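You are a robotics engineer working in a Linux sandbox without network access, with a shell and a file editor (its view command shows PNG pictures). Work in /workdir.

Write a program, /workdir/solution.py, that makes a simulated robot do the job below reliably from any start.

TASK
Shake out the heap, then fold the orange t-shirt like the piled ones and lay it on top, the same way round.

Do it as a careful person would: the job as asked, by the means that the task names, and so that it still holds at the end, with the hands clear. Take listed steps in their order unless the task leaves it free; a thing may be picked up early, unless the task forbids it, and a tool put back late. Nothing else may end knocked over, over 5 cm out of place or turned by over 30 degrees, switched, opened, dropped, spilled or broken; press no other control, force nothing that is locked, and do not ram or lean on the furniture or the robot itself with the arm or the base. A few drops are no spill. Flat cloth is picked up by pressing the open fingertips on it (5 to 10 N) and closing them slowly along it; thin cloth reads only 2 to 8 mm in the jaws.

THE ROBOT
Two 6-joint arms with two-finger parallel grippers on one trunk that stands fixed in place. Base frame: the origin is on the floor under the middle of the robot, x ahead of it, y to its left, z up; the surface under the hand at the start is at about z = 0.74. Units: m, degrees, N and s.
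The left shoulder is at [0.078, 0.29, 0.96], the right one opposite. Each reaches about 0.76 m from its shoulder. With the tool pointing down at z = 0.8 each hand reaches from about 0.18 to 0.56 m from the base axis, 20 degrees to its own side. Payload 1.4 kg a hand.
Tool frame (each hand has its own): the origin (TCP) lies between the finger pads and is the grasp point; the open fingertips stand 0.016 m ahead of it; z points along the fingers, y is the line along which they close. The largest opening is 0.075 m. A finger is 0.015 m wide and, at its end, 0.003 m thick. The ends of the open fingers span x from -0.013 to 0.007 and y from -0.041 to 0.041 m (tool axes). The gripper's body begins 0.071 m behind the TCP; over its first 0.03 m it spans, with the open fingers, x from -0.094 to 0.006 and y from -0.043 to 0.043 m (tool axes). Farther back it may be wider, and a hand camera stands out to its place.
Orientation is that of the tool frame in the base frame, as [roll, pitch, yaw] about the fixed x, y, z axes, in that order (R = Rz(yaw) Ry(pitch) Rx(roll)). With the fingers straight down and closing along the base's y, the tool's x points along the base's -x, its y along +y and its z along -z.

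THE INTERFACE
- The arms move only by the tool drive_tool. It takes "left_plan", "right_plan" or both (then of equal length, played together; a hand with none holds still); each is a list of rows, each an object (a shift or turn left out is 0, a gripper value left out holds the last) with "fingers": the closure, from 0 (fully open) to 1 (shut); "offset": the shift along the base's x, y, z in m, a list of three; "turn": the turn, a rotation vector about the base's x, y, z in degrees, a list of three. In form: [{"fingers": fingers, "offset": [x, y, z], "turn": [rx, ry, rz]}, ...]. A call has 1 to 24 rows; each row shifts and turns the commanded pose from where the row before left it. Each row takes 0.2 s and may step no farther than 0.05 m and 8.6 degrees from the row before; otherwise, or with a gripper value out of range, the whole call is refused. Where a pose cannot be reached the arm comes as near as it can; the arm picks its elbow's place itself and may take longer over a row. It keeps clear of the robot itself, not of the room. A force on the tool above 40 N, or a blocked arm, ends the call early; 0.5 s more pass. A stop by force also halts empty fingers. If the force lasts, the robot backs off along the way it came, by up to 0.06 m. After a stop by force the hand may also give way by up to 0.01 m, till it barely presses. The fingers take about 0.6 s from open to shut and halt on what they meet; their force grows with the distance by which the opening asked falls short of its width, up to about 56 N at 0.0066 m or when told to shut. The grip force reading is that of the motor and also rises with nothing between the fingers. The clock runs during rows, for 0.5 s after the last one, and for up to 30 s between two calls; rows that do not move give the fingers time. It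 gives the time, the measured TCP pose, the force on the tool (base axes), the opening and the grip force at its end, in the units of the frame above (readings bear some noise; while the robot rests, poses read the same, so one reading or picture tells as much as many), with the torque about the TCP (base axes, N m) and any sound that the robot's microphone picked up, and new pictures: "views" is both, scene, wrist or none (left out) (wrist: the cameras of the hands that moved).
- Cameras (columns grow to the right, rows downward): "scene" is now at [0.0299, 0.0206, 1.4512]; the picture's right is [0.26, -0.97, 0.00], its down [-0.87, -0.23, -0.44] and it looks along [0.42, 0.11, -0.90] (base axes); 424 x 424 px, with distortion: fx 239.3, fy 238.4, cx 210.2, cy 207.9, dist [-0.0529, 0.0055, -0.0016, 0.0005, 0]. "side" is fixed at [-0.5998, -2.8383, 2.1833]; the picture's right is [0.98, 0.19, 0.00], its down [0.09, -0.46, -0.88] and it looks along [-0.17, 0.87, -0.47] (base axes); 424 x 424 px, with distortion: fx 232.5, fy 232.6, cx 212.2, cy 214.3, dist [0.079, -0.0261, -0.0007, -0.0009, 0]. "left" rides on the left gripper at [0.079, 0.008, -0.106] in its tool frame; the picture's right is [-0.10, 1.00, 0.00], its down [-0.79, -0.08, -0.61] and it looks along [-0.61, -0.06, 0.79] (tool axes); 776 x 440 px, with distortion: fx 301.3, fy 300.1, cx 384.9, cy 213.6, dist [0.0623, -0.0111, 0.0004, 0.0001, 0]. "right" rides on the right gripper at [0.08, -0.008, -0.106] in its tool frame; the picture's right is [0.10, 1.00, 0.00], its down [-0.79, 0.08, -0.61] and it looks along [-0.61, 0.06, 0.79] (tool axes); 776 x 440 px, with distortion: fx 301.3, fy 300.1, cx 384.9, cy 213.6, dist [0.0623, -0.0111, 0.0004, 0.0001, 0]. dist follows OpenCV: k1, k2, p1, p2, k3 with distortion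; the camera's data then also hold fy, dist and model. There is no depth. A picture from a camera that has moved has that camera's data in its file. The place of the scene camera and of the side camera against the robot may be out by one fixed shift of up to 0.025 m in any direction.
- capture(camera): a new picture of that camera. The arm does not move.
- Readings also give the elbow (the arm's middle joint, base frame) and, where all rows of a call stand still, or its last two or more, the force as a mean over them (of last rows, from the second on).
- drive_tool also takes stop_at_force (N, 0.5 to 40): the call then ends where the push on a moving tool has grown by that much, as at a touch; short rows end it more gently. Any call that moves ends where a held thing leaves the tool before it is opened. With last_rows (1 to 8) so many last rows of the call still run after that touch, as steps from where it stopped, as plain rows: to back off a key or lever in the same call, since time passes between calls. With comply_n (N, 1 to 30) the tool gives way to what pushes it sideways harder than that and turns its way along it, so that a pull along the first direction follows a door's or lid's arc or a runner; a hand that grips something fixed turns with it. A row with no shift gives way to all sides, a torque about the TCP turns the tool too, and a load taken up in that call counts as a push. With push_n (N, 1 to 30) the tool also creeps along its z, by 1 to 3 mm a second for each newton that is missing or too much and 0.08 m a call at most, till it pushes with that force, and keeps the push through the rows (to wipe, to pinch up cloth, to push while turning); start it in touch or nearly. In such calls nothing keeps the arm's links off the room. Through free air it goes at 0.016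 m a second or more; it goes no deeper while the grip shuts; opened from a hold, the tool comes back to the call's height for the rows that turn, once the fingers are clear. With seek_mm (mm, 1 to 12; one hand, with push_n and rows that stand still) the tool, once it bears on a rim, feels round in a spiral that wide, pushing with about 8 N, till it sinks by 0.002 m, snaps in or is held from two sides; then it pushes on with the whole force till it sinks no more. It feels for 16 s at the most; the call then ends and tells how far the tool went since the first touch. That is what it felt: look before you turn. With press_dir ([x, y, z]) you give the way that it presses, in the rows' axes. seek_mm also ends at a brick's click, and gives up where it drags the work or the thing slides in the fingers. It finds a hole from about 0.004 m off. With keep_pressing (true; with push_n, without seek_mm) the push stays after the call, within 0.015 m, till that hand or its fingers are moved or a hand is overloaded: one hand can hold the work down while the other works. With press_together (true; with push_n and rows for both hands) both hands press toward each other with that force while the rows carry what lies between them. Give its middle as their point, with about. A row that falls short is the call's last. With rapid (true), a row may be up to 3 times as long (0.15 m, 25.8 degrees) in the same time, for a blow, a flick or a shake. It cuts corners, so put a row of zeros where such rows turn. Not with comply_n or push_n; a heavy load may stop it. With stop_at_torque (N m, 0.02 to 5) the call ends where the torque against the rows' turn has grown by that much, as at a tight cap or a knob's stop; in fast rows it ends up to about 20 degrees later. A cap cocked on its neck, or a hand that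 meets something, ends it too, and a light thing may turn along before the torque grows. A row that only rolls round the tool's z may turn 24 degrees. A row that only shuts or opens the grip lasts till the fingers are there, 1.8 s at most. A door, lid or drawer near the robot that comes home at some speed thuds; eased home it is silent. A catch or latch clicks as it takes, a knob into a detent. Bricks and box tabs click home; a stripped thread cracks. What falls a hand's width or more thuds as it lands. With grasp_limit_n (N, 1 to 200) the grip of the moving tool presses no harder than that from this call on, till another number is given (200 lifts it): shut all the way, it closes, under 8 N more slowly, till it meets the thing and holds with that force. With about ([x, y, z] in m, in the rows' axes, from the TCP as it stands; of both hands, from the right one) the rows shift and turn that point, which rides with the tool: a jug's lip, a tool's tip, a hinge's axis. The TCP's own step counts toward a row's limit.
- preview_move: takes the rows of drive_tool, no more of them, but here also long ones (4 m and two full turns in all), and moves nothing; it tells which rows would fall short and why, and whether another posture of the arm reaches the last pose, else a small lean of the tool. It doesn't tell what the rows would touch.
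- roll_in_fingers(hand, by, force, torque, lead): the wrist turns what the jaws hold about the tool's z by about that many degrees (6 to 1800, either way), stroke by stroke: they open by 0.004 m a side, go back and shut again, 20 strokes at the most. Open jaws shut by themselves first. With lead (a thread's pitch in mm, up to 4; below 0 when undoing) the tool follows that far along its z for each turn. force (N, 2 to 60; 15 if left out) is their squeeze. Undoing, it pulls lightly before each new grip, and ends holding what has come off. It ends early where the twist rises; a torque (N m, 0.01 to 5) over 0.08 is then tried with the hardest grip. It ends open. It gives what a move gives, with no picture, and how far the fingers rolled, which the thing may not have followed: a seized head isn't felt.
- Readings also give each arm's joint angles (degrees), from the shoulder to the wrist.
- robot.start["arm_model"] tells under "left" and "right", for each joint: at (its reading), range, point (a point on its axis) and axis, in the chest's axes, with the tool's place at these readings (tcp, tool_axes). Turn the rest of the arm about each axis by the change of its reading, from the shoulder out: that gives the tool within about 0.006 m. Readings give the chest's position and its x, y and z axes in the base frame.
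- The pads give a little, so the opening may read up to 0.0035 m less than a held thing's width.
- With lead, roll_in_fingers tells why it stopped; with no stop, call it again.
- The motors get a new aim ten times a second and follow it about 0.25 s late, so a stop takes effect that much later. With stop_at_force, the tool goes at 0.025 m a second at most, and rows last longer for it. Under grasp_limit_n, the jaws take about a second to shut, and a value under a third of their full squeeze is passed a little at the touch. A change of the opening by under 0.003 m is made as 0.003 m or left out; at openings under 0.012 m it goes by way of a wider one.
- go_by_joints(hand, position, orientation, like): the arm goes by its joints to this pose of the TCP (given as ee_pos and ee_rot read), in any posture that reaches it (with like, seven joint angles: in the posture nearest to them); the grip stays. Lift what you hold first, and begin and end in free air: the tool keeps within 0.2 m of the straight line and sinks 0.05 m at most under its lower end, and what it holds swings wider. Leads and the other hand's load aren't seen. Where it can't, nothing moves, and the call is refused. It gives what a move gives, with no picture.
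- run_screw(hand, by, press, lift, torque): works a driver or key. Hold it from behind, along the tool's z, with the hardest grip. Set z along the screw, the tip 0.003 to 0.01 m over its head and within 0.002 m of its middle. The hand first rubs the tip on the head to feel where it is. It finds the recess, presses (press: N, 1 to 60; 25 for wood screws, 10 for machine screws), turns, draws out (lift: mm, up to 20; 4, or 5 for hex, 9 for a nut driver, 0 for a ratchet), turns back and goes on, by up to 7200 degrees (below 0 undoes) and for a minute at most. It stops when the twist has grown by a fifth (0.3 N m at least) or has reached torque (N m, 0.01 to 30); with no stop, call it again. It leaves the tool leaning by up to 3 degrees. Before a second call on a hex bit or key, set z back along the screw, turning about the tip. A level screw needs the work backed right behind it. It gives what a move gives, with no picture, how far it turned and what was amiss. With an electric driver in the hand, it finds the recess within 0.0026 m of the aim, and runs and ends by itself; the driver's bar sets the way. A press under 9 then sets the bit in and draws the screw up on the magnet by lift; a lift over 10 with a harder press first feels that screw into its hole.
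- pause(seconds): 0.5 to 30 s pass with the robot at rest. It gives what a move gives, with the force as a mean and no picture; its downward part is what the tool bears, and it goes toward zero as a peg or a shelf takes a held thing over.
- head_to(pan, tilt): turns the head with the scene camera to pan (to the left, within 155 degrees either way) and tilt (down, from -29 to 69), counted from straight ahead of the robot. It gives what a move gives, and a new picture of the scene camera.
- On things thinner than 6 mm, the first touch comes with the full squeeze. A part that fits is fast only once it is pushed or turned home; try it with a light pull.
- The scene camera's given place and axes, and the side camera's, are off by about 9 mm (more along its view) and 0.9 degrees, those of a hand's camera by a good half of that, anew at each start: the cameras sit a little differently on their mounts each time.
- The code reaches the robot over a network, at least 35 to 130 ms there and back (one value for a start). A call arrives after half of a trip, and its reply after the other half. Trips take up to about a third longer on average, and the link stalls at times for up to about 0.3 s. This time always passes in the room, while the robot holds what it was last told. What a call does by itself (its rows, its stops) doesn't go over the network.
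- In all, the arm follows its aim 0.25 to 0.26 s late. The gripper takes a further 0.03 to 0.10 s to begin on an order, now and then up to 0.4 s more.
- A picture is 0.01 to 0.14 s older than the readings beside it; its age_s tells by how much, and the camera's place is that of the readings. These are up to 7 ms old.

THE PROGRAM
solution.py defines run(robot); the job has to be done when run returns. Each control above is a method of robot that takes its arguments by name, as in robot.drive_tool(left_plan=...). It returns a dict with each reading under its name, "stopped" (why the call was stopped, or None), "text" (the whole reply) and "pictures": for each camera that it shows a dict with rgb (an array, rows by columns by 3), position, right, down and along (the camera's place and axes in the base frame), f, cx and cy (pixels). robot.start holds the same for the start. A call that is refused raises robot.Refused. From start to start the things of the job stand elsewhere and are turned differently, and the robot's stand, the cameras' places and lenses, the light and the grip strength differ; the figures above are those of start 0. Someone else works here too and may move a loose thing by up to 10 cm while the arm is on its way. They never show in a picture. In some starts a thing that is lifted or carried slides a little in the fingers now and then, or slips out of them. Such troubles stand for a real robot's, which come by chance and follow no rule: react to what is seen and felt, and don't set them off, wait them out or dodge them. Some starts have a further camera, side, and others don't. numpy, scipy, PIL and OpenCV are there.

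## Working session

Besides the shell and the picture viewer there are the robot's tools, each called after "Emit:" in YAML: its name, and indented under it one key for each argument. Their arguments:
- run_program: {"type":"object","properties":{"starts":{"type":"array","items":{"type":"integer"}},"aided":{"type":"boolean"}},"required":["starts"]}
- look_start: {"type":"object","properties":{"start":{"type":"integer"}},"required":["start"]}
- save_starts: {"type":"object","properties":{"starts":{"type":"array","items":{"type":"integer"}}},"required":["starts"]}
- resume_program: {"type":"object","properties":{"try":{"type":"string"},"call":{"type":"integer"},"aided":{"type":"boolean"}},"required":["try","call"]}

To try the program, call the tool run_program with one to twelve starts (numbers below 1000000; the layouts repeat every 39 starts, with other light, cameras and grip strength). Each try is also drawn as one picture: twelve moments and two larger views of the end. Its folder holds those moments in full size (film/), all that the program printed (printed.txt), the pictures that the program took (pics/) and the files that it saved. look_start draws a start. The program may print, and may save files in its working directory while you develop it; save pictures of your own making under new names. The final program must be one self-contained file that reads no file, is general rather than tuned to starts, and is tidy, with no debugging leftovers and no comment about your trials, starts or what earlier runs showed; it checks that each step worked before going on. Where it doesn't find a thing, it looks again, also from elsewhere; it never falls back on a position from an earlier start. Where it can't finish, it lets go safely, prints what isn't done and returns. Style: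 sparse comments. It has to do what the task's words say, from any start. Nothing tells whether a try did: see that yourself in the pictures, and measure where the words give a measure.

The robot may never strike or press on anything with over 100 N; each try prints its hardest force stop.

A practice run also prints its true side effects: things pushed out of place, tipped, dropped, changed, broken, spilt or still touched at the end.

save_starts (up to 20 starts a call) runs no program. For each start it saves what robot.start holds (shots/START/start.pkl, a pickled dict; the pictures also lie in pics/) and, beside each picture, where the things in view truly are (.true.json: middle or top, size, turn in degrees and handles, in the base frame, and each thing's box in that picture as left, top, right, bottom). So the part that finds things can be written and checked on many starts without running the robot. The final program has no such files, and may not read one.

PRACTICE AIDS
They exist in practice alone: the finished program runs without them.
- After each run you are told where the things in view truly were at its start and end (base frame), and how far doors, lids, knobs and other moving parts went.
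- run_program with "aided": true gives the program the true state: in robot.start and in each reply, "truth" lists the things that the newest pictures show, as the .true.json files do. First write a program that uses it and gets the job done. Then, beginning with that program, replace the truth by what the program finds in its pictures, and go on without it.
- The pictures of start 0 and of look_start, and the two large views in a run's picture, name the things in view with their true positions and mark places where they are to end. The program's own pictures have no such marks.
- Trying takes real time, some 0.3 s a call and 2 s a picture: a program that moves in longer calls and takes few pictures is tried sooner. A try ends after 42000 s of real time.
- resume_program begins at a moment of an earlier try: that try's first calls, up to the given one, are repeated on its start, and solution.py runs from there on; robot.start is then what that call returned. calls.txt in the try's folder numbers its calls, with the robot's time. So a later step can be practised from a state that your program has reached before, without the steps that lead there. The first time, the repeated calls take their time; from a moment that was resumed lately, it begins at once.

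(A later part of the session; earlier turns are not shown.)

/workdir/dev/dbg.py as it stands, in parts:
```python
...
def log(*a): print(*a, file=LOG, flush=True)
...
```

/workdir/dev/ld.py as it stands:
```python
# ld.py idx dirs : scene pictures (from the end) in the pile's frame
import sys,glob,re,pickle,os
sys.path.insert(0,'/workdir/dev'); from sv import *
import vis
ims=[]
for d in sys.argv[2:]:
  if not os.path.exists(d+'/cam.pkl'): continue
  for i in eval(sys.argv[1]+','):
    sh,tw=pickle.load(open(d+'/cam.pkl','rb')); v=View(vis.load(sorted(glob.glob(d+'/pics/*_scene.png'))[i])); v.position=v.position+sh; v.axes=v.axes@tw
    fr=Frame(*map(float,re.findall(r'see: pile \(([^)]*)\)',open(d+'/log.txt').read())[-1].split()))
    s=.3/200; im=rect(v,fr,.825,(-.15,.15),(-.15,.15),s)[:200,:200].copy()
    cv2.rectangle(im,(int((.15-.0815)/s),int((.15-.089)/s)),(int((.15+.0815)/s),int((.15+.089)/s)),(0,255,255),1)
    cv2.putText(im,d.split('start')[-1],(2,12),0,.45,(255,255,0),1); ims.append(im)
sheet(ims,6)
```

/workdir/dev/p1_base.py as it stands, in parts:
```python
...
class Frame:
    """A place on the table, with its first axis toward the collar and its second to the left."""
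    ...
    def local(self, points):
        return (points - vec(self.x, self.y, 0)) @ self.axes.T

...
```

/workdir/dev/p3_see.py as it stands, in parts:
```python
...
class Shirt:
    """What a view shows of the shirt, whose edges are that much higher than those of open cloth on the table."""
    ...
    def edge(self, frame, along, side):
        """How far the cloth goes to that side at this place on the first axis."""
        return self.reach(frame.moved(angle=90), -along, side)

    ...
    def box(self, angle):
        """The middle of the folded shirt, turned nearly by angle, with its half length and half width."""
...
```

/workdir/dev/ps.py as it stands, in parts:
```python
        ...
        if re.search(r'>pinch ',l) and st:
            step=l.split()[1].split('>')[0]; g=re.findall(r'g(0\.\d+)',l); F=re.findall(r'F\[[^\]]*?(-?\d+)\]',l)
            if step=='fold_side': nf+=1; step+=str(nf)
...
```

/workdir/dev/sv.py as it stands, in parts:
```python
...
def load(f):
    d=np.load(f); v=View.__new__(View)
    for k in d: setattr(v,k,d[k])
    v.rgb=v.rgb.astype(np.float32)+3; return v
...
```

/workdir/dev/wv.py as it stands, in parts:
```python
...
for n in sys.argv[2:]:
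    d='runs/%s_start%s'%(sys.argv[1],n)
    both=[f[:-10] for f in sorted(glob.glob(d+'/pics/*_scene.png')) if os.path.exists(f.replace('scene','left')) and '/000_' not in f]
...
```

View /workdir/m1.png

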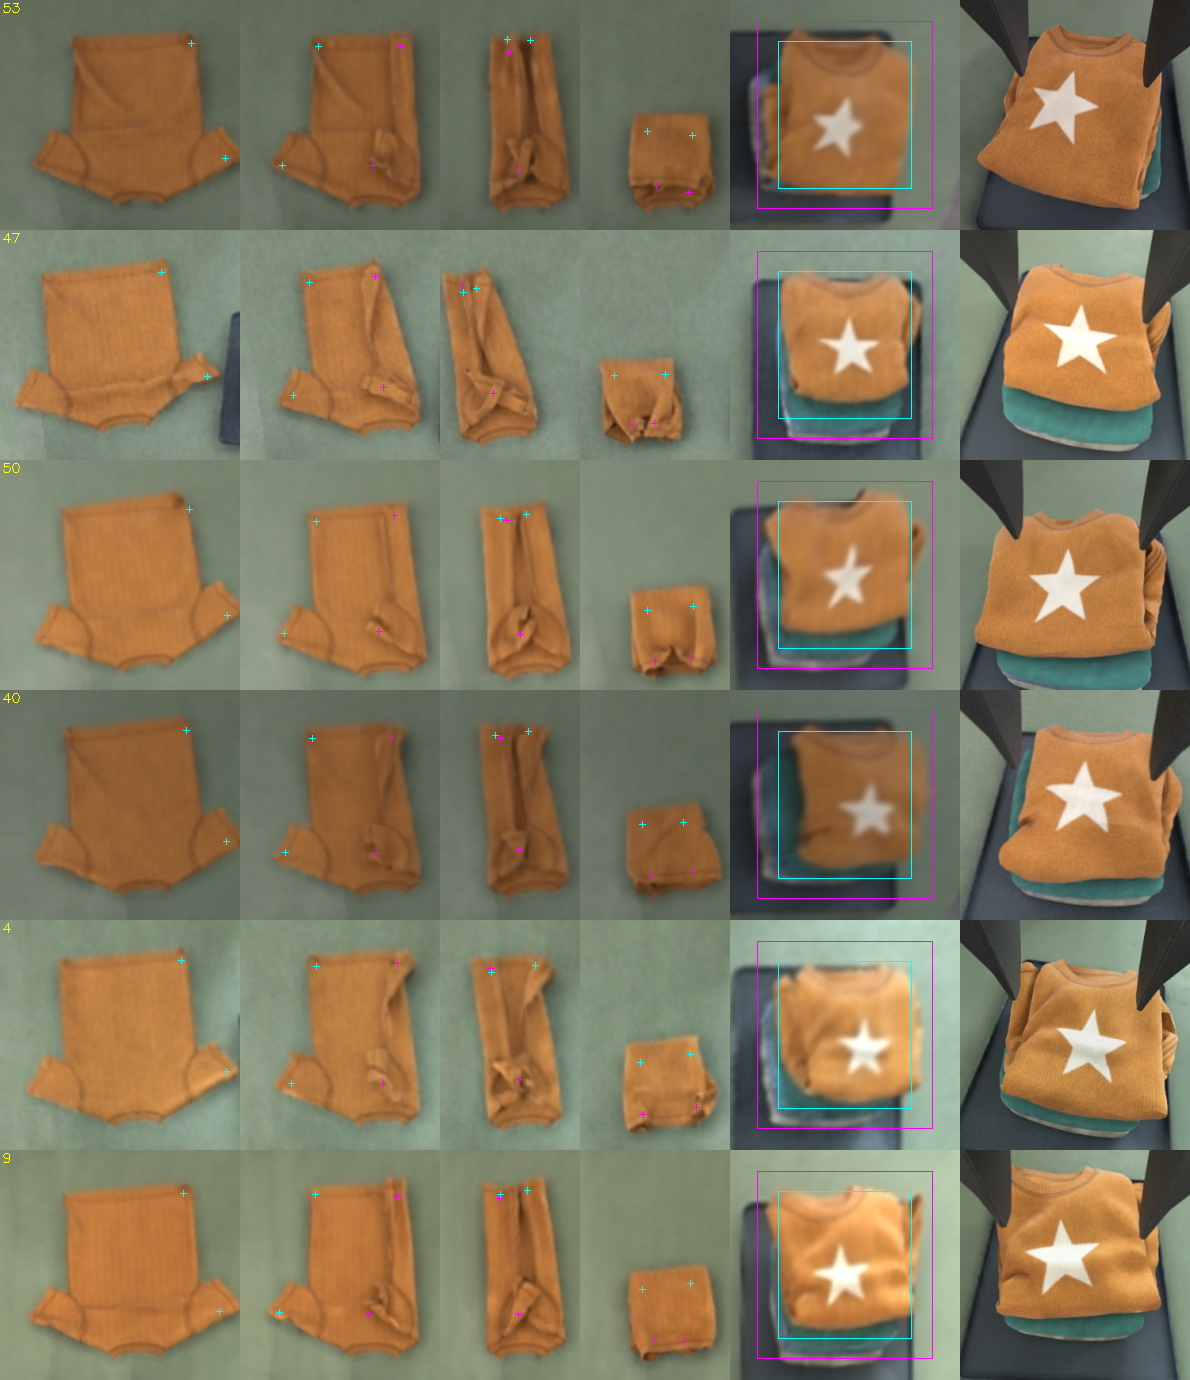

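View /workdir/m.png

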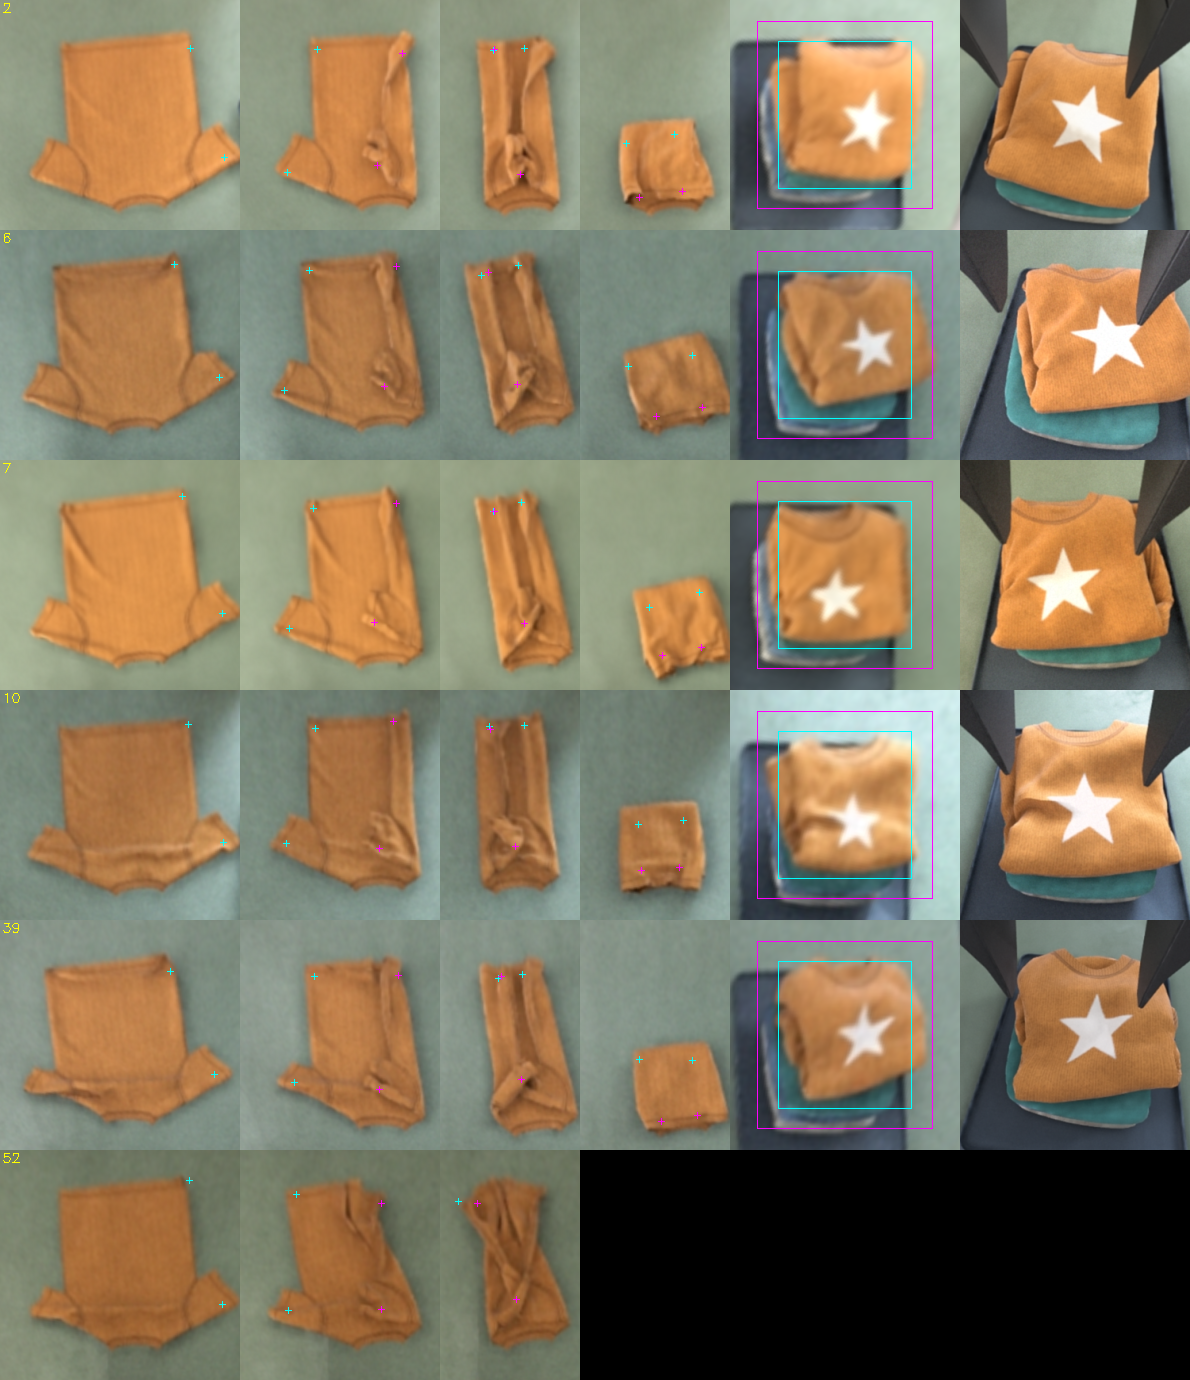

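```bash
cd /workdir; ls runs/048_start53/pics | tail -8; ls shots/0/pics; python3 -c "
import json,glob
for t in json.load(open(glob.glob('shots/0/pics/*scene.true.json')[0])): print(t)
" | cut -c1-1200; cat runs/048_start53/printed.txt
```

```text
107_scene.json
107_scene.png
112_right.json
112_right.png
113_right.json
113_right.png
114_scene.json
114_scene.png
000_left.json
000_left.png
000_left.true.json
000_right.json
000_right.png
000_right.true.json
000_scene.json
000_scene.png
000_scene.true.json
000_side.json
000_side.png
000_side.true.json
time_s
things
!! 62 fold_hem>scoop stopped in row 8 (right hand):
END c [-10.  15.] top 0.841 neck [97.  4.]
```

```bash
cd /workdir; for n in 2 4 6 7 9 10 39 40 47 50 53; do echo "== $n"; grep -E "overhang" runs/048_start$n/log.txt; done; python3 - <<'E'
import cv2,glob,numpy as np
ims=[]
for n in (2,4,6,7,9,10,40,50,53):
    f=sorted(glob.glob('runs/048_start%d/ov*.jpg'%n))
    import re
    L=open('runs/048_start%d/log.txt'%n).read()
    k=len(re.findall('overhang -1',L))
    for g in (f[k-1],f[-1]):
        im=cv2.imread(g); cv2.putText(im,str(n),(2,14),0,.5,(0,255,255),1); ims.append(im)
cv2.imwrite('m.png',np.vstack([np.hstack(ims[i:i+6]) for i in range(0,18,6)]))
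E
```

```text
== 2
       overhang -1 {'left': -14.0, 'right': nan} body [ -4. -16.] -3.1
       overhang 1 {'left': nan, 'right': -1.0} body [-6.  5.] -0.2
== 4
       overhang -1 {'left': nan, 'right': nan} body [ -4. -12.] -2.6
       overhang 1 {'left': nan, 'right': -8.0} body [-4.  3.] 1.6
== 6
       overhang -1 {'left': -14.2, 'right': nan} body [ 0. -6.] -0.5
       overhang 1 {'left': nan, 'right': nan} body [-3.  9.] 4.6
== 7
       overhang -1 {'left': -14.1, 'right': nan} body [-6. -9.] -2.5
       overhang 1 {'left': nan, 'right': -16.1} body [-3.  8.] 3.0
== 9
       overhang -1 {'left': -3.6, 'right': nan} body [-0. -3.] -3.5
       overhang 1 {'left': nan, 'right': -16.2} body [ 1. 11.] 2.4
== 10
       overhang -1 {'left': 8.0, 'right': nan} body [ 5. -8.] -3.6
       overhang -1 {'left': 0.8, 'right': nan} body [ 4. -8.] -3.7
       overhang 1 {'left': nan, 'right': nan} body [-3. 15.] 2.0
== 39
       overhang -1 {'left': -1.0, 'right': nan} body [-19.  -5.] -6.0
       overhang 1 {'left': nan, 'right': nan} body [-8. 13.] 8.2
== 40
       overhang -1 {'left': 0.6, 'right': nan} body [-4. -7.] -0.0
       overhang 1 {'left': nan, 'right': -5.3} body [ 0. 10.] 2.1
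== 47
       overhang -1 {'left': nan, 'right': nan} body [-20. -24.] -2.5
       overhang 1 {'left': nan, 'right': 2.1} body [-8. -0.] 2.8
== 50
       overhang -1 {'left': 6.9, 'right': nan} body [-17. -11.] -3.2
       overhang -1 {'left': -2.3, 'right': nan} body [-17. -11.] -3.2
       overhang 1 {'left': nan, 'right': -1.4} body [-3. 12.] 2.1
== 53
       overhang -1 {'left': -1.1, 'right': nan} body [-7. -7.] -2.3
       overhang 1 {'left': nan, 'right': nan} body [-3. 10.] 4.0
```

View /workdir/m.png

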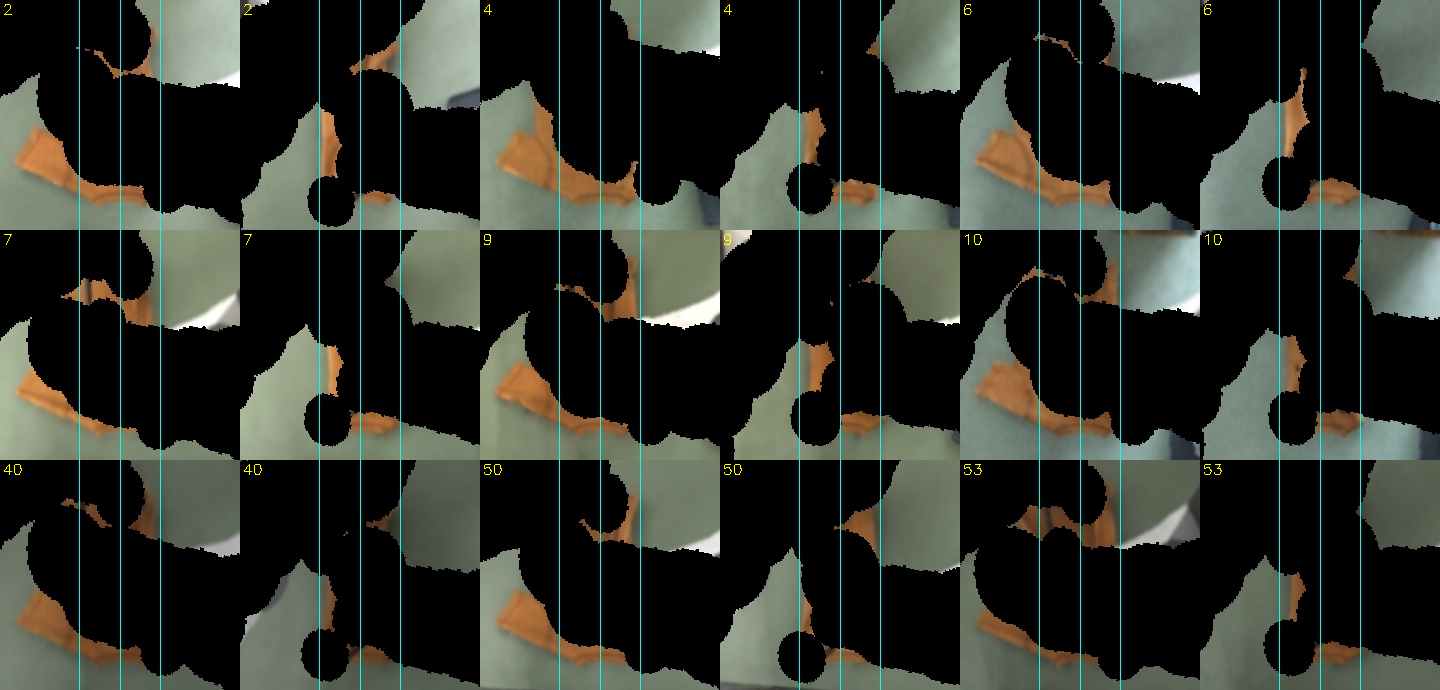

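```bash
cd /workdir; cat > dev/sz.py <<'E'
# sz.py dirs : strip, packet and end sizes
import sys,re,numpy as np,ast
sys.path.insert(0,'/workdir/dev'); from sv import *
for d in sys.argv[1:]:
    L=open(d+'/log.txt').read().split('\n'); last=None; out={}; g=[]; land=[]
    for l in L:
        m=re.search(r'box \((\S+) (\S+) (\S+)\) (\S+) x (\S+)',l)
        if m: last=m.groups()
        if 'fold_hem>straddle' in l and 'strip' not in out: out['strip']=last
        if 'stack>straddle' in l and 'pack' not in out: out['pack']=last
        if '>gather' in l or '>scoop' in l and float(re.findall(r'g(0\.\d+)',l)[0])<.02: g.append('/'.join('%.0f'%(1e3*float(x)) for x in re.findall(r'g(0\.\d+)',l)))
        if 'landing' in l: land.append(l.split('landing')[1].replace(' ','').replace('.,',','))
    T=[l for l in L if ' T c' in l][-1]
    s='%-6s'%d.split('start')[-1]
    for k in ('strip','pack'):
        if out.get(k): s+=' %s %s x %s a%s'%(k,out[k][3][1:],out[k][4][1:],out[k][2])
    m=re.search(r'pile \((\S+) (\S+) (\S+)\) corners (.*)',T)
    if m and 'pack' in out:
        p=Frame(*map(float,m.groups()[:3])); c=p.local(np.array(ast.literal_eval(m.group(4))))[:,:2]*1e3
        nk=p.local(np.array(ast.literal_eval(re.search(r'neck (\[.*?\])',T).group(1))))[:2]*1e3
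        own=p.local(np.array(ast.literal_eval(re.search(r'own (\[\[.*?\]\])',T).group(1))))[:2,:2]*1e3
        s+=' | along %d..%d across %d..%d neck %d,%d hem %s top %s'%(c[:,0].min(),c[:,0].max(),c[:,1].min(),c[:,1].max(),*nk,own.round().astype(int).tolist(),re.search(r'top (\S+)',T).group(1))
    print(s,'g',' '.join(g))
E
python3 dev/sz.py runs/048_start*; python3 -c "
import json,glob
for t in json.load(open(glob.glob('shots/0/pics/*scene.true.json')[0]))['things']: print(t)
" | cut -c1-900; python3 dev/ld.py -2,-1 runs/048_start{2,4,6,7,9,10,39,40,47,50,53}
```

```text
10     strip .339 x .142 a3.4 pack .169 x .161 a2.4 | along -67..92 across -86..93 neck 87,0 hem [[80, 68], [93, -84]] top 0.843 g 4/4 8/8
2      strip .339 x .140 a3.3 pack .187 x .164 a14.1 | along -72..90 across -86..87 neck 92,-25 hem [[70, 60], [72, -81]] top 0.845 g 4/3 5/7 8/8
39     strip .336 x .143 a9.6 pack .172 x .163 a13.3 | along -81..95 across -83..71 neck 79,0 hem [[36, 37], [39, -86]] top 0.847 g 5/3 4/7 7/7
4      strip .336 x .142 a6.1 pack .171 x .170 a8.4 | along -72..88 across -82..83 neck 88,-8 hem [[68, 68], [68, -95]] top 0.844 g 4/4 7/8
40     strip .337 x .139 a7.9 pack .178 x .169 a15.0 | along -70..86 across -75..64 neck 89,-6 hem [[63, 24], [61, -84]] top 0.849 g 5/4 7/9
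47     strip .337 x .133 a11.9 pack .164 x .149 a5.6 g 5/6 7/7
50     strip .336 x .149 a6.2 pack .172 x .161 a3.8 | along -67..90 across -70..95 neck 79,13 hem [[48, 38], [58, -78]] top 0.849 g 4/5 7/7
52     strip .329 x .140 a11.5 g 
53     strip .343 x .144 a4.0 pack .188 x .162 a3.1 | along -94..113 across -78..98 neck 96,4 hem [[36, 30], [28, -61]] top 0.841 g 3/3 8/7
6      strip .338 x .150 a13.7 pack .173 x .179 a18.4 | along -70..103 across -119..77 neck 95,5 hem [[73, 77], [102, -87]] top 0.84 g 4/3 0/8 7/8
7      strip .344 x .139 a11.3 pack .176 x .169 a14.8 | along -73..90 across -70..76 neck 85,29 hem [[75, 43], [74, -69]] top 0.841 g 3/4 8/4 8/3 8/3 8/4
9      strip .346 x .145 a4.2 pack .177 x .168 a4.1 | along -70..93 across -91..79 neck 89,31 hem [[89, 50], [84, -92]] top 0.844 g 4/4 8/7
{'name': 'orange baby t-shirt', 'centre': [0.484, 0.076, 0.742], 'corners': [[0.283, 0.18, 0.742], [0.325, -0.085, 0.744], [0.602, -0.117, 0.743], [0.538, 0.296, 0.743]], 'top_z': 0.749, 'own_corners': [[0.283, 0.18, 0.742], [0.325, -0.085, 0.744], [0.602, -0.117, 0.743], [0.538, 0.296, 0.743]], 'lies_open': 1.0, 'neck': [0.643, 0.1, 0.742], 'box': [181, 140, 299, 232]}
{'name': 'folded teal t-shirt', 'centre': [0.426, -0.403, 0.794], 'size': [0.163, 0.178, 0.02], 'yaw': -96.0, 'tilt': 0, 'foot_top_z': [0.784, 0.804], 'box': [365, 194, 419, 255]}
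{'name': 'folded blue t-shirt', 'centre': [0.429, -0.406, 0.774], 'size': [0.163, 0.178, 0.02], 'yaw': -96.0, 'tilt': 0, 'foot_top_z': [0.762, 0.786], 'box': [361, 208, 408, 256]}
{'name': 'folded cream t-shirt', 'centre': [0.426, -0.41, 0.754], 'size': [0.163, 0.178, 0.02], 'yaw': -97.0, 'tilt': 0, 'foot_top_z': [0.742, 0.766], 'box': [357, 236, 404, 260]}
{'name': 'clothes tray', 'centre': [0.428, -0.403, 0.746], 'size': [0.23, 0.26, 0.012], 'yaw': -96.0, 'tilt': 0, 'foot_top_z': [0.74, 0.752], 'box': [338, 189, 419, 280]}
```

View /workdir/m.png

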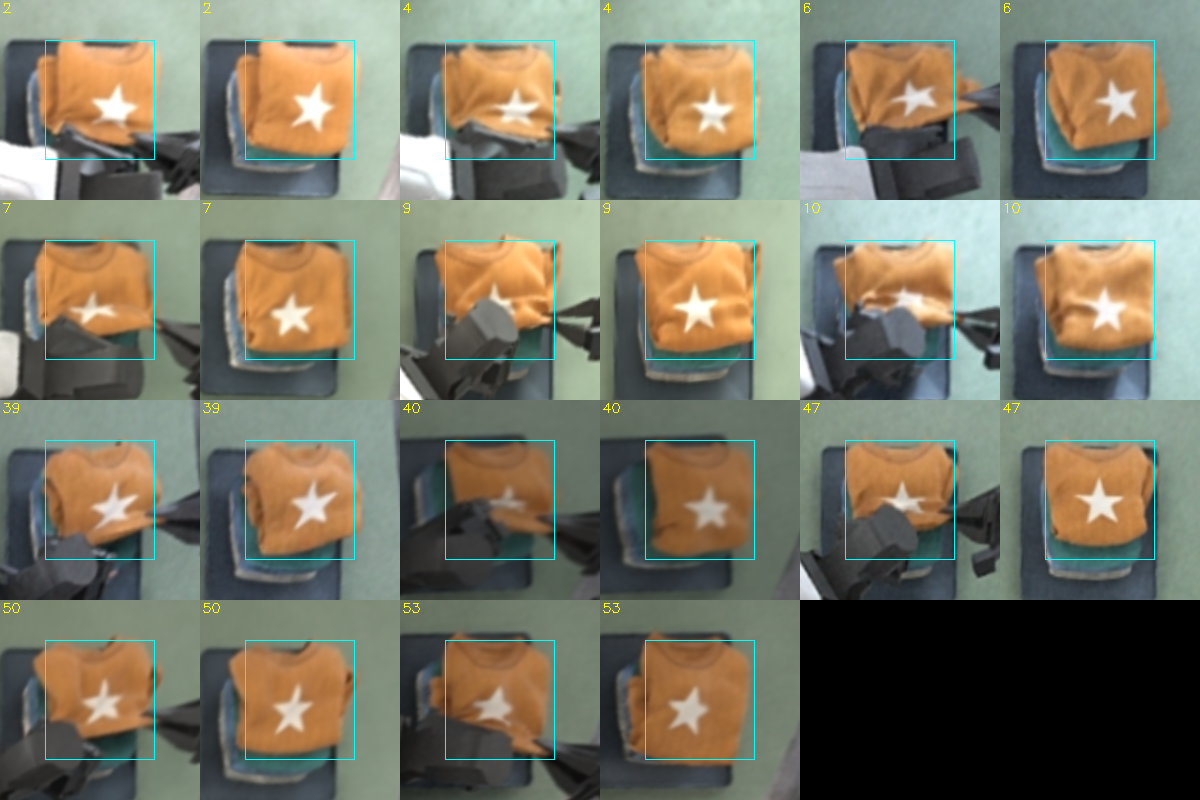

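```bash
cd /workdir; cat > dev/an.py <<'E'
# an.py dirs : true angles at each landing
import sys,re,numpy as np,ast
sys.path.insert(0,'/workdir/dev'); from sv import *
def ang(v): return np.degrees(np.arctan2(v[1],v[0]))
for d in sys.argv[1:]:
    L=open(d+'/log.txt').read().split('\n')
    ps=re.findall(r'pile \((\S+) (\S+) (\S+)\) corners',"\n".join(L)); p=Frame(*map(float,ps[-1])); pe=Frame(*map(float,re.findall(r'see: pile \((\S+) (\S+) (\S+)\)',"\n".join(L))[-1]))
    s='%-3s pe %3d |'%(d.split('start')[-1],pe.angle-p.angle)
    for i,l in enumerate(L):
        if (('stack>roll' in l or 'stack>carry' in l) or 'closeup>park' in l) and i+1<len(L) and ' T c' in L[i+1]:
            pts=[np.array(m.split(),float) for m in re.findall(r'\| [lr] \[([^\]]*)\]',l)]
            if 'closeup' not in l and pts[0][2]>.87: continue
            T=L[i+1]; c=p.local(np.array(ast.literal_eval(T.split('corners ')[-1])))[:,:2]
            c=c[np.argsort(c[:,0])]; n=c[:2][np.argsort(c[:2,1])]; f=c[2:][np.argsort(c[2:,1])]
            nk=p.local(np.array(ast.literal_eval(re.search(r'neck (\[.*?\])',T).group(1))))[:2]
            s+=' %s fold %3d col %3d ax %3d'%('END' if 'closeup' in l else 'h%3d'%(ang(pts[0]-pts[1])-90-p.angle),ang(n[1]-n[0])-90,ang(f[1]-f[0])-90,ang(nk-n.mean(0)))
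            if 'landing' in L[i+2]: s+=' v%s'%L[i+2].split()[-1]
            s+=' |'
    print(s)
E
python3 dev/an.py runs/047_start* runs/048_start*
```

```text
0   pe   1 | h -3 fold  -5 col  -8 ax  -4 | END fold  -8 col  -7 ax  -5 |
11  pe   1 | h -1 fold  -4 col  -9 ax  -4 | END fold  -5 col -13 ax  -4 |
2   pe   0 |
3   pe   1 | h  2 fold   7 col  12 ax  10 | END fold  10 col  12 ax   9 |
43  pe   2 | h  0 fold  -4 col  -4 ax  -3 | END fold  -5 col  -3 ax  -4 |
45  pe   0 | h-11 fold  -8 col   6 ax  -8 | END fold  -3 col   6 ax  -5 |
46  pe   0 | h -3 fold   4 col   4 ax  12 | END fold   4 col  -9 ax   9 |
48  pe   0 |
49  pe   1 | h -7 fold   0 col   3 ax   9 | END fold   5 col   4 ax   8 |
5   pe   0 | h  0 fold   3 col   1 ax   1 | END fold   3 col   1 ax   0 |
51  pe   0 | h -2 fold   2 col   7 ax  -5 | END fold   0 col   6 ax  -6 |
8   pe   0 | h -2 fold  -5 col  -6 ax -23 | END fold -11 col  -5 ax -22 |
10  pe   0 | h  3 fold   8 col   3 ax  12 v9.1 | h -8 fold  -1 col   6 ax   2 v-1.0 | h -7 fold   0 col   7 ax   4 v0.3 | END fold   4 col   7 ax   4 |
2   pe   1 | h 12 fold   1 col   3 ax  -3 v3.0 | h  7 fold  -2 col   9 ax  -7 v-2.8 | END fold  -2 col   8 ax  -9 |
39  pe   3 | h  6 fold   2 col  -2 ax  -3 v-6.8 | h 10 fold   1 col   2 ax  -1 | h 12 fold   5 col   1 ax   2 v-9.8 | h 21 fold  17 col  16 ax   8 | h 21 fold  10 col  17 ax   3 v-2.1 | h 23 fold  15 col  12 ax   8 | END fold  12 col   8 ax   6 |
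4   pe   1 | h  2 fold  -1 col   7 ax   2 v0.6 | END fold   1 col   8 ax   2 |
40  pe  -1 | h  0 fold -10 col -10 ax -10 v-10.2 | h 10 fold  -2 col  -6 ax  -4 v-2.7 | h 13 fold  -1 col  -5 ax  -3 v0.4 | END fold   0 col  -1 ax  -2 |
47  pe   0 | h -1 fold  -6 col  -7 ax  -6 v-8.8 | h  8 fold   4 col -11 ax   1 | h  7 fold   3 col  -5 ax   3 v-1.7 | END fold   2 col  -6 ax   1 |
50  pe   3 | h  3 fold  -3 col  -4 ax  -3 v-10.7 | h 14 fold  13 col   6 ax  11 | h 15 fold   7 col  10 ax   6 v3.9 | END fold   4 col   7 ax   4 |
52  pe   0 |
53  pe   0 | h-11 fold -11 col -13 ax  -3 v-7.3 | h -3 fold  -5 col  -6 ax   2 v8.0 | h -7 fold  -9 col -11 ax   0 v6.1 | h-15 fold -15 col -18 ax  -7 | END fold -10 col -18 ax  -7 |
6   pe   0 | h -1 fold  -2 col   0 ax   1 v-4.3 | h  1 fold   0 col  -2 ax   5 v-8.2 | h  9 fold   7 col   0 ax  12 v-5.7 | h 15 fold  14 col  -3 ax  20 | h 15 fold  13 col   5 ax  17 | END fold  16 col  10 ax  18 |
7   pe   0 | h  1 fold   7 col   0 ax  16 v6.3 | h -4 fold   2 col  -3 ax  11 | h -4 fold   2 col  -6 ax  10 v0.9 | END fold   2 col  -6 ax  10 |
9   pe   0 | h  1 fold   9 col   7 ax  18 v4.1 | h -1 fold   4 col   5 ax  14 v3.4 | END fold   6 col  -1 ax  15 |
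```

```bash
cd /workdir; cat dev/sv.py; cat > dev/cr.py <<'E'
# cr.py dirs : creases of the strip from the true neck
import sys,re,numpy as np,ast,glob
sys.path.insert(0,'/workdir/dev'); from sv import *
for d in sys.argv[1:]:
    L=open(d+'/log.txt').read().split('\n')
    i=[i for i,l in enumerate(L) if 'fold_hem>' in l]
    if not i: continue
    j=[k for k in range(i[0]) if ' look ' in L[k]][-1]; n=int(L[j][:3])
    nk=np.array(ast.literal_eval(re.search(r'neck (\[.*?\])',L[j+1]).group(1)))
    sh=Shirt(load(d+'/see%03d.npz'%n),.005); f,l,w=sh.box(8); a,b,_=f.local(nk)
    ov=re.findall(r"overhang 1 .*'right': (\S+)}",'\n'.join(L))
    print('%-3s neck %4d %3d'%(d.split('start')[-1],(a+l)*1e3,b*1e3),' '.join('| %d %d'%((sh.edge(f,a+x,1)-b)*1e3,(sh.edge(f,a+x,-1)-b)*1e3) for x in (.03,.06,.1,.16,.22,.3)),ov)
E
python3 dev/cr.py runs/047_start* runs/048_start*
```

```text
# sv.py mode idx cols dirs : calibrated top views; mode t (table) or p (pile)
import sys,glob,re
exec(''.join(open(f'/workdir/dev/{n}.py').read() for n in('p1_base','p2_arm','p3_see')))
def load(f):
    d=np.load(f); v=View.__new__(View)
    for k in d: setattr(v,k,d[k])
    v.rgb=v.rgb.astype(np.float32)+3; return v
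def rect(v,fr,z,a,b,s):
    A,B=np.meshgrid(np.arange(a[1],a[0],-s),np.arange(b[1],b[0],-s),indexing='ij')
    px=v.project(fr.world(np.stack([A,B,A*0+z],-1))).astype(np.float32)
    return np.ascontiguousarray(cv2.remap(v.rgb,px,None,cv2.INTER_CUBIC).clip(0,255).astype(np.uint8))
def sheet(ims,cols):
    while len(ims)%cols: ims.append(ims[0]*0)
    cv2.imwrite('/workdir/m.png',np.vstack([np.hstack(ims[i:i+cols]) for i in range(0,len(ims),cols)])[:,:,::-1])
if __name__=='__main__':
    mode=sys.argv[1]; idx=eval(sys.argv[2]+','); ims=[]
    for d in sys.argv[4:]:
        fs=sorted(glob.glob(d+'/see*.npz'))
        for i in idx:
            f=fs[min(i,len(fs)-1)]; v=load(f)
            im=rect(v,Frame(0,0,0),.746,(.2,.7),(-.16,.38),.0015)
            cv2.putText(im,d.split('start')[-1]+':'+f[-7:-4],(2,12),0,.45,(255,255,0),1); ims.append(im)
    sheet(ims,int(sys.argv[3]))
0   neck    6 -62 | 184 -72 | 211 -66 | 189 -61 | 154 -49 | 164 -39 | 176 -22 ['-10.5']
11  neck   10 -57 | 171 -78 | 210 -73 | 188 -65 | 149 -54 | 158 -41 | 168 -37 ['-11.9']
3   neck   12 -67 | 213 -71 | 214 -65 | 195 -55 | 162 -41 | 171 -32 | 178 -19 ['-0.6']
43  neck   10 -59 | 196 -75 | 210 -70 | 184 -63 | 154 -52 | 164 -40 | 163 -24 ['-0.8']
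45  neck   12 -69 | 206 -66 | 215 -65 | 197 -56 | 157 -43 | 166 -27 | 176 -17 ['6.1', '4.2', '3.1']
46  neck   13 -60 | 196 -74 | 209 -71 | 186 -63 | 150 -50 | 158 -33 | 162 -9 ['-3.8']
48  neck   13 -57 | 208 -79 | 209 -78 | 193 -72 | 156 -59 | 165 -46 | 173 -23 ['-20.3']
49  neck   14 -66 | 207 -69 | 212 -63 | 191 -54 | 156 -41 | 164 -27 | 171 -14 ['-17.9']
5   neck   13 -65 | 213 -70 | 210 -66 | 192 -55 | 161 -42 | 168 -31 | 172 -29 ['-4.2']
51  neck    7 -75 | 212 -52 | 217 -51 | 197 -44 | 165 -31 | 173 -19 | 181 -1 ['-5.0']
8   neck   11 -75 | 213 -48 | 212 -45 | 192 -38 | 162 -26 | 171 -15 | 168 -4 ['nan']
10  neck   11   1 | 70 -77 | 72 -75 | 70 -72 | 70 -69 | 67 -71 | 63 -68 ['nan']
2   neck    5  -6 | 81 -66 | 79 -66 | 77 -64 | 74 -62 | 74 -59 | 77 -74 ['-1.0']
39  neck    5   6 | 73 -86 | 75 -84 | 64 -81 | 60 -77 | 59 -72 | 56 -65 ['nan']
4   neck    7   0 | 71 -73 | 72 -73 | 67 -71 | 67 -69 | 70 -63 | 72 -87 ['-8.0']
40  neck   11   8 | 71 -85 | 67 -84 | 61 -80 | 58 -76 | 56 -69 | 52 -82 ['-5.3']
47  neck   11   0 | 78 -72 | 75 -73 | 70 -71 | 63 -64 | 58 -56 | 54 -41 ['2.1']
50  neck    8   7 | 74 -88 | 73 -88 | 68 -84 | 64 -81 | 61 -77 | 59 -71 ['-1.4']
52  neck   15   4 | 74 -84 | 72 -81 | 66 -75 | 56 -61 | 56 -66 | 51 -63 ['nan']
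53  neck   11  15 | 65 -93 | 62 -93 | 56 -90 | 53 -86 | 51 -83 | 44 -76 ['nan']
6   neck    8   7 | 72 -84 | 70 -84 | 67 -84 | 65 -84 | 64 -80 | 60 -74 ['nan']
7   neck   12  11 | 62 -83 | 61 -83 | 59 -83 | 56 -82 | 54 -78 | 51 -71 ['-16.1']
9   neck    9  11 | 68 -88 | 66 -87 | 61 -86 | 59 -83 | 57 -81 | 55 -72 ['-16.2']
```

```bash
cd /workdir; cat > dev/gv.py <<'E'
# gv.py key run starts : the last wrist views before each grip of that step
import sys,re,cv2,numpy as np
key={'gather':'stack>gather','scoop':'fold_hem>scoop'}.get(sys.argv[1],sys.argv[1]); ims=[]
for n in sys.argv[3:]:
    d='runs/%s_start%s'%(sys.argv[2],n); k=0; st=[]; L=open(d+'/log.txt').read().split('\n')
    for i,l in enumerate(L):
        if ' stand ' in l: k+=1; st.append(l)
        if key in l and not any(key in x for x in L[i+1:i+3]):
            g=re.findall(r'g(0\.\d+)',l)
            for j in (0,1):
                im=cv2.imread(d+'/al%02d.jpg'%(k-1+j))[20:330,190:590]; im=cv2.resize(im,None,fx=.75,fy=.75,interpolation=cv2.INTER_AREA)
                cv2.putText(im,'%s %s %s'%(n,'LR'[j],g[j] if len(g)>j else ''),(2,16),0,.55,(0,255,255),2); ims.append(im); print(n,g[j] if len(g)>j else '',st[j-2].strip()[6:-8])
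while len(ims)%4: ims.append(ims[0]*0)
cv2.imwrite('m.png',np.vstack([np.hstack(ims[i:i+4]) for i in range(0,len(ims),4)]))
E
python3 dev/gv.py gather 048 7 6 39 2
```

```text
7 0.0078 left off [1. 2. 4.] rot(tool) [ 0.8  4.5 -0.2] slope -15.7 agree 0.97 at [0.427 0.099]
7 0.0036 right off [ 0.  0. -4.] rot(tool) [0. 0. 0.] slope -14.7 agree 0.77 at [ 0.452 -0.005]
7 0.0078 left off [ 2. -1. -1.] rot(tool) [-2.3 11.3  1. ] slope -12.6 agree 0.93 at [0.421 0.095]
7 0.0030 right off [ 0.  0. -6.] rot(tool) [0. 0. 0.] slope -14.7 agree 0.74 at [ 0.451 -0.001]
7 0.0080 left off [ 6. -4.  2.] rot(tool) [2.9 4.6 3.3] slope -15.9 agree 0.97 at [0.421 0.093]
7 0.0030 right off [ 0.  0. -5.] rot(tool) [0. 0. 0.] slope -14.6 agree 0.76 at [0.449 0.002]
7 0.0080 left off [ 3. -3.  5.] rot(tool) [13.2  4.7  7. ] slope -22.3 agree 1.00 at [0.417 0.095]
7 0.0040 right off [ 0.  0. -4.] rot(tool) [0. 0. 0.] slope -14.7 agree 0.79 at [0.445 0.008]
6 0.0004 left off [  4. -20.   0.] rot(tool) [0. 0. 0.] slope -14.7 agree 0.77 at [0.444 0.114]
6 0.0080 right off [3. 5. 4.] rot(tool) [ 9.4 11.9 -0.9] slope -13.9 agree 0.94 at [0.475 0.009]
6 0.0071 left off [ 0.  0. -2.] rot(tool) [0. 0. 0.] slope -14.1 agree 0.77 at [0.452 0.112]
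6 0.0080 right off [4. 4. 4.] rot(tool) [ 5.1 -1.6 -1.2] slope -11.3 agree 0.96 at [0.475 0.004]
39 0.0043 left off [ -0. -23.  -5.] rot(tool) [-4.   1.2  1.9] slope -10.2 agree 0.87 at [0.435 0.089]
39 0.0071 right off [-2. -2. -3.] rot(tool) [-3.  -0.  -3.1] slope -10.7 agree 1.00 at [0.438 0.001]
39 0.0070 left off [ 2.  4. -6.] rot(tool) [-6.  17.8 -3.3] slope -10.6 agree 1.00 at [0.433 0.093]
39 0.0069 right off [-1. -1. -2.] rot(tool) [ 2.4 11.8 -5.9] slope -20.0 agree 1.00 at [ 0.436 -0.001]
2 0.0049 left off [  4. -14.  -5.] rot(tool) [-1.9  1.3 -0.2] slope -13.1 agree 0.93 at [0.437 0.126]
2 0.0068 right off [ -6. -10.  -2.] rot(tool) [ 2.2 -0.1  0.9] slope -17.1 agree 1.00 at [0.445 0.027]
2 0.0076 left off [ 7.  0. -2.] rot(tool) [ 4.1  4.9 -1.9] slope -18.9 agree 1.00 at [0.443 0.118]
2 0.0076 right off [-2. -7. -1.] rot(tool) [7.  6.1 2.5] slope -14.2 agree 1.00 at [0.452 0.034]
```

View /workdir/m.png

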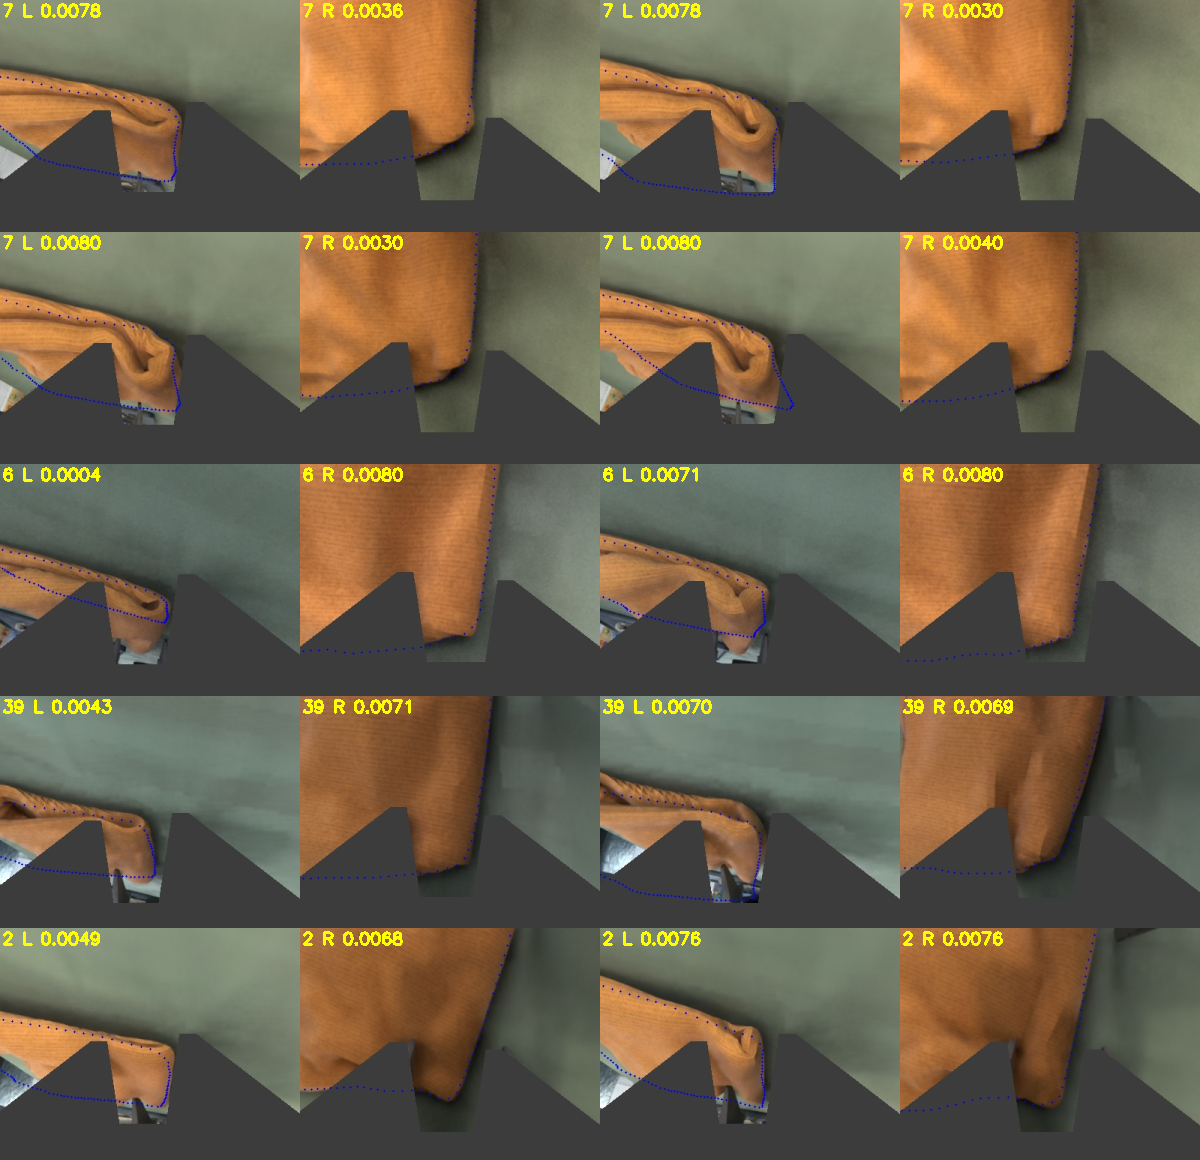

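```bash
cd /workdir; for n in 7 9 10 4 40 50 47 53; do echo "== $n"; grep -E -B6 "stack>gather" runs/048_start$n/log.txt | grep -E "press|gather" | cut -c1-4,30-200 | sed 's/t=[0-9/]*//; s/  */ /g'| head -4; done
```

```text
== 7
075 et_down>press | l [0.425 0.097 0.749] e[ 1 -4 8] F[ 1 -1 3] g0.0560 | r [ 0.452 -0.005 0.753] e[ 5 5 18] F[5 1 4] g0.0557
076 | l [0.415 0.091 0.748] e[ 4 -6 11] F[1 0 4] g0.0078 | r [ 0.444 -0.008 0.745] e[9 2 8] F[6 1 1] g0.0036
084 et_down>press | l [0.419 0.096 0.749] e[ 2 -4 8] F[2 0 4] g0.0562 | r [ 0.451 -0.001 0.753] e[ 6 5 17] F[5 1 3] g0.0557
085 | l [0.41 0.089 0.748] e[ 5 -6 11] F[4 1 4] g0.0078 | r [ 0.442 -0.005 0.745] e[9 2 8] F[6 1 1] g0.0030
== 9
077 et_down>press | l [0.44 0.111 0.752] e[ 4 -6 10] F[ 1 -1 4] g0.0559 | r [0.456 0.006 0.758] e[ 4 5 17] F[-3 -1 5] g0.0559
078 | l [0.43 0.106 0.751] e[ 7 -7 11] F[3 0 4] g0.0077 | r [0.443 0.009 0.754] e[ 3 8 12] F[2 2 1] g0.0068
== 10
085 et_down>press | l [0.452 0.119 0.75 ] e[ 5 -4 10] F[1 0 5] g0.0562 | r [0.461 0.017 0.755] e[ 7 6 21] F[5 1 6] g0.0558
086 | l [0.441 0.113 0.75 ] e[ 7 -7 12] F[2 1 5] g0.0080 | r [0.449 0.023 0.753] e[ 7 5 15] F[6 0 3] g0.0076
== 4
079 et_down>press | l [0.435 0.115 0.752] e[ 4 -8 10] F[2 0 4] g0.0557 | r [0.45 0.006 0.755] e[ 5 8 16] F[-2 0 4] g0.0563
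080 | l [0.424 0.11 0.75 ] e[ 6 -8 10] F[2 0 4] g0.0072 | r [0.44 0.009 0.756] e[ 8 9 14] F[4 0 2] g0.0082
== 40
073 et_down>press | l [0.448 0.109 0.754] e[ 6 -6 11] F[3 0 5] g0.0562 | r [0.455 0.023 0.744] e[ 6 8 17] F[3 1 4] g0.0555
074 | l [0.44 0.105 0.753] e[10 -6 11] F[4 0 4] g0.0074 | r [0.445 0.024 0.745] e[ 8 7 15] F[4 0 3] g0.0089
== 50
078 et_down>press | l [0.42 0.101 0.75 ] e[ 2 -7 10] F[-1 0 3] g0.0559 | r [0.43 0.001 0.754] e[ 5 7 14] F[-1 0 4] g0.0563
079 | l [0.41 0.096 0.75 ] e[ 5 -9 12] F[2 0 4] g0.0070 | r [0.417 0.004 0.748] e[ 7 7 13] F[5 0 3] g0.0067
== 47
075 et_down>press | l [0.431 0.164 0.751] e[ 4 -5 10] F[ 3 -1 5] g0.0554 | r [0.432 0.053 0.748] e[ 2 9 14] F[-3 -1 4] g0.0563
076 | l [0.419 0.161 0.748] e[ 5 -6 8] F[-3 0 4] g0.0066 | r [0.421 0.059 0.751] e[ 5 7 16] F[ 4 -1 2] g0.0071
== 53
076 et_down>press | l [0.459 0.099 0.752] e[ 6 -4 11] F[ 5 -1 4] g0.0562 | r [0.45 0.002 0.756] e[ 4 4 16] F[1 0 5] g0.0556
077 | l [0.447 0.096 0.75 ] e[ 8 -5 11] F[5 0 5] g0.0080 | r [0.439 0.006 0.75 ] e[ 7 3 14] F[4 0 3] g0.0072
```

```bash
cd /workdir; python3 - <<'E'
import glob,re,ast,numpy as np,collections
seen=collections.defaultdict(list)
for f in sorted(glob.glob('runs/*/log.txt')):
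    L=open(f).read().split('\n'); cs=[]; ps=[]; pre=True
    for l in L:
        if 'pinch' in l or 'slide' in l: pre=False
        m=re.search(r' T c (\[.*?\])',l)
        if m and pre: cs.append(ast.literal_eval(m.group(1))[:2])
        m=re.search(r'pile \((\S+) (\S+) (\S+)\) corners',l)
        if m: ps.append(list(map(float,m.groups()))[:2])
    st=int(f.split('start')[1].split('/')[0].split('_')[0])
    a=np.ptp(cs,0).max() if cs else -1; b=np.ptp(ps,0).max() if ps else -1
    seen[st].append((a,b))
    if a>.015 or b>.012: print(f,round(a,3),round(b,3))
print(sorted(k for k,v in seen.items() if max(x[0] for x in v)>=0))
E
grep -il "slip" runs/*/printed.txt | head -20
```

```text
runs/023_start19/log.txt 0.0 0.024
runs/042_start41/log.txt 0.001 0.013
runs/043_start1/log.txt 0.002 0.032
runs/043_start9/log.txt 0.0 0.021
runs/045_start40/log.txt 0.449 0.0
runs/046_start40/log.txt 0.456 0.0
[0, 1, 2, 3, 4, 5, 6, 7, 8, 9, 10, 11, 12, 14, 19, 39, 40, 41, 42, 43, 44, 45, 46, 47, 48, 49, 50, 51, 52, 53, 58, 79, 80, 81, 82, 83, 85, 86, 88, 97, 119, 122, 124, 125, 136]
runs/018_start4/printed.txt
runs/023_start43/printed.txt
runs/023_start47/printed.txt
runs/024_start53/printed.txt
runs/035_start41/printed.txt
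runs/035_start79/printed.txt
runs/036_start79/printed.txt
runs/043_start10/printed.txt
runs/043_start44/printed.txt
```

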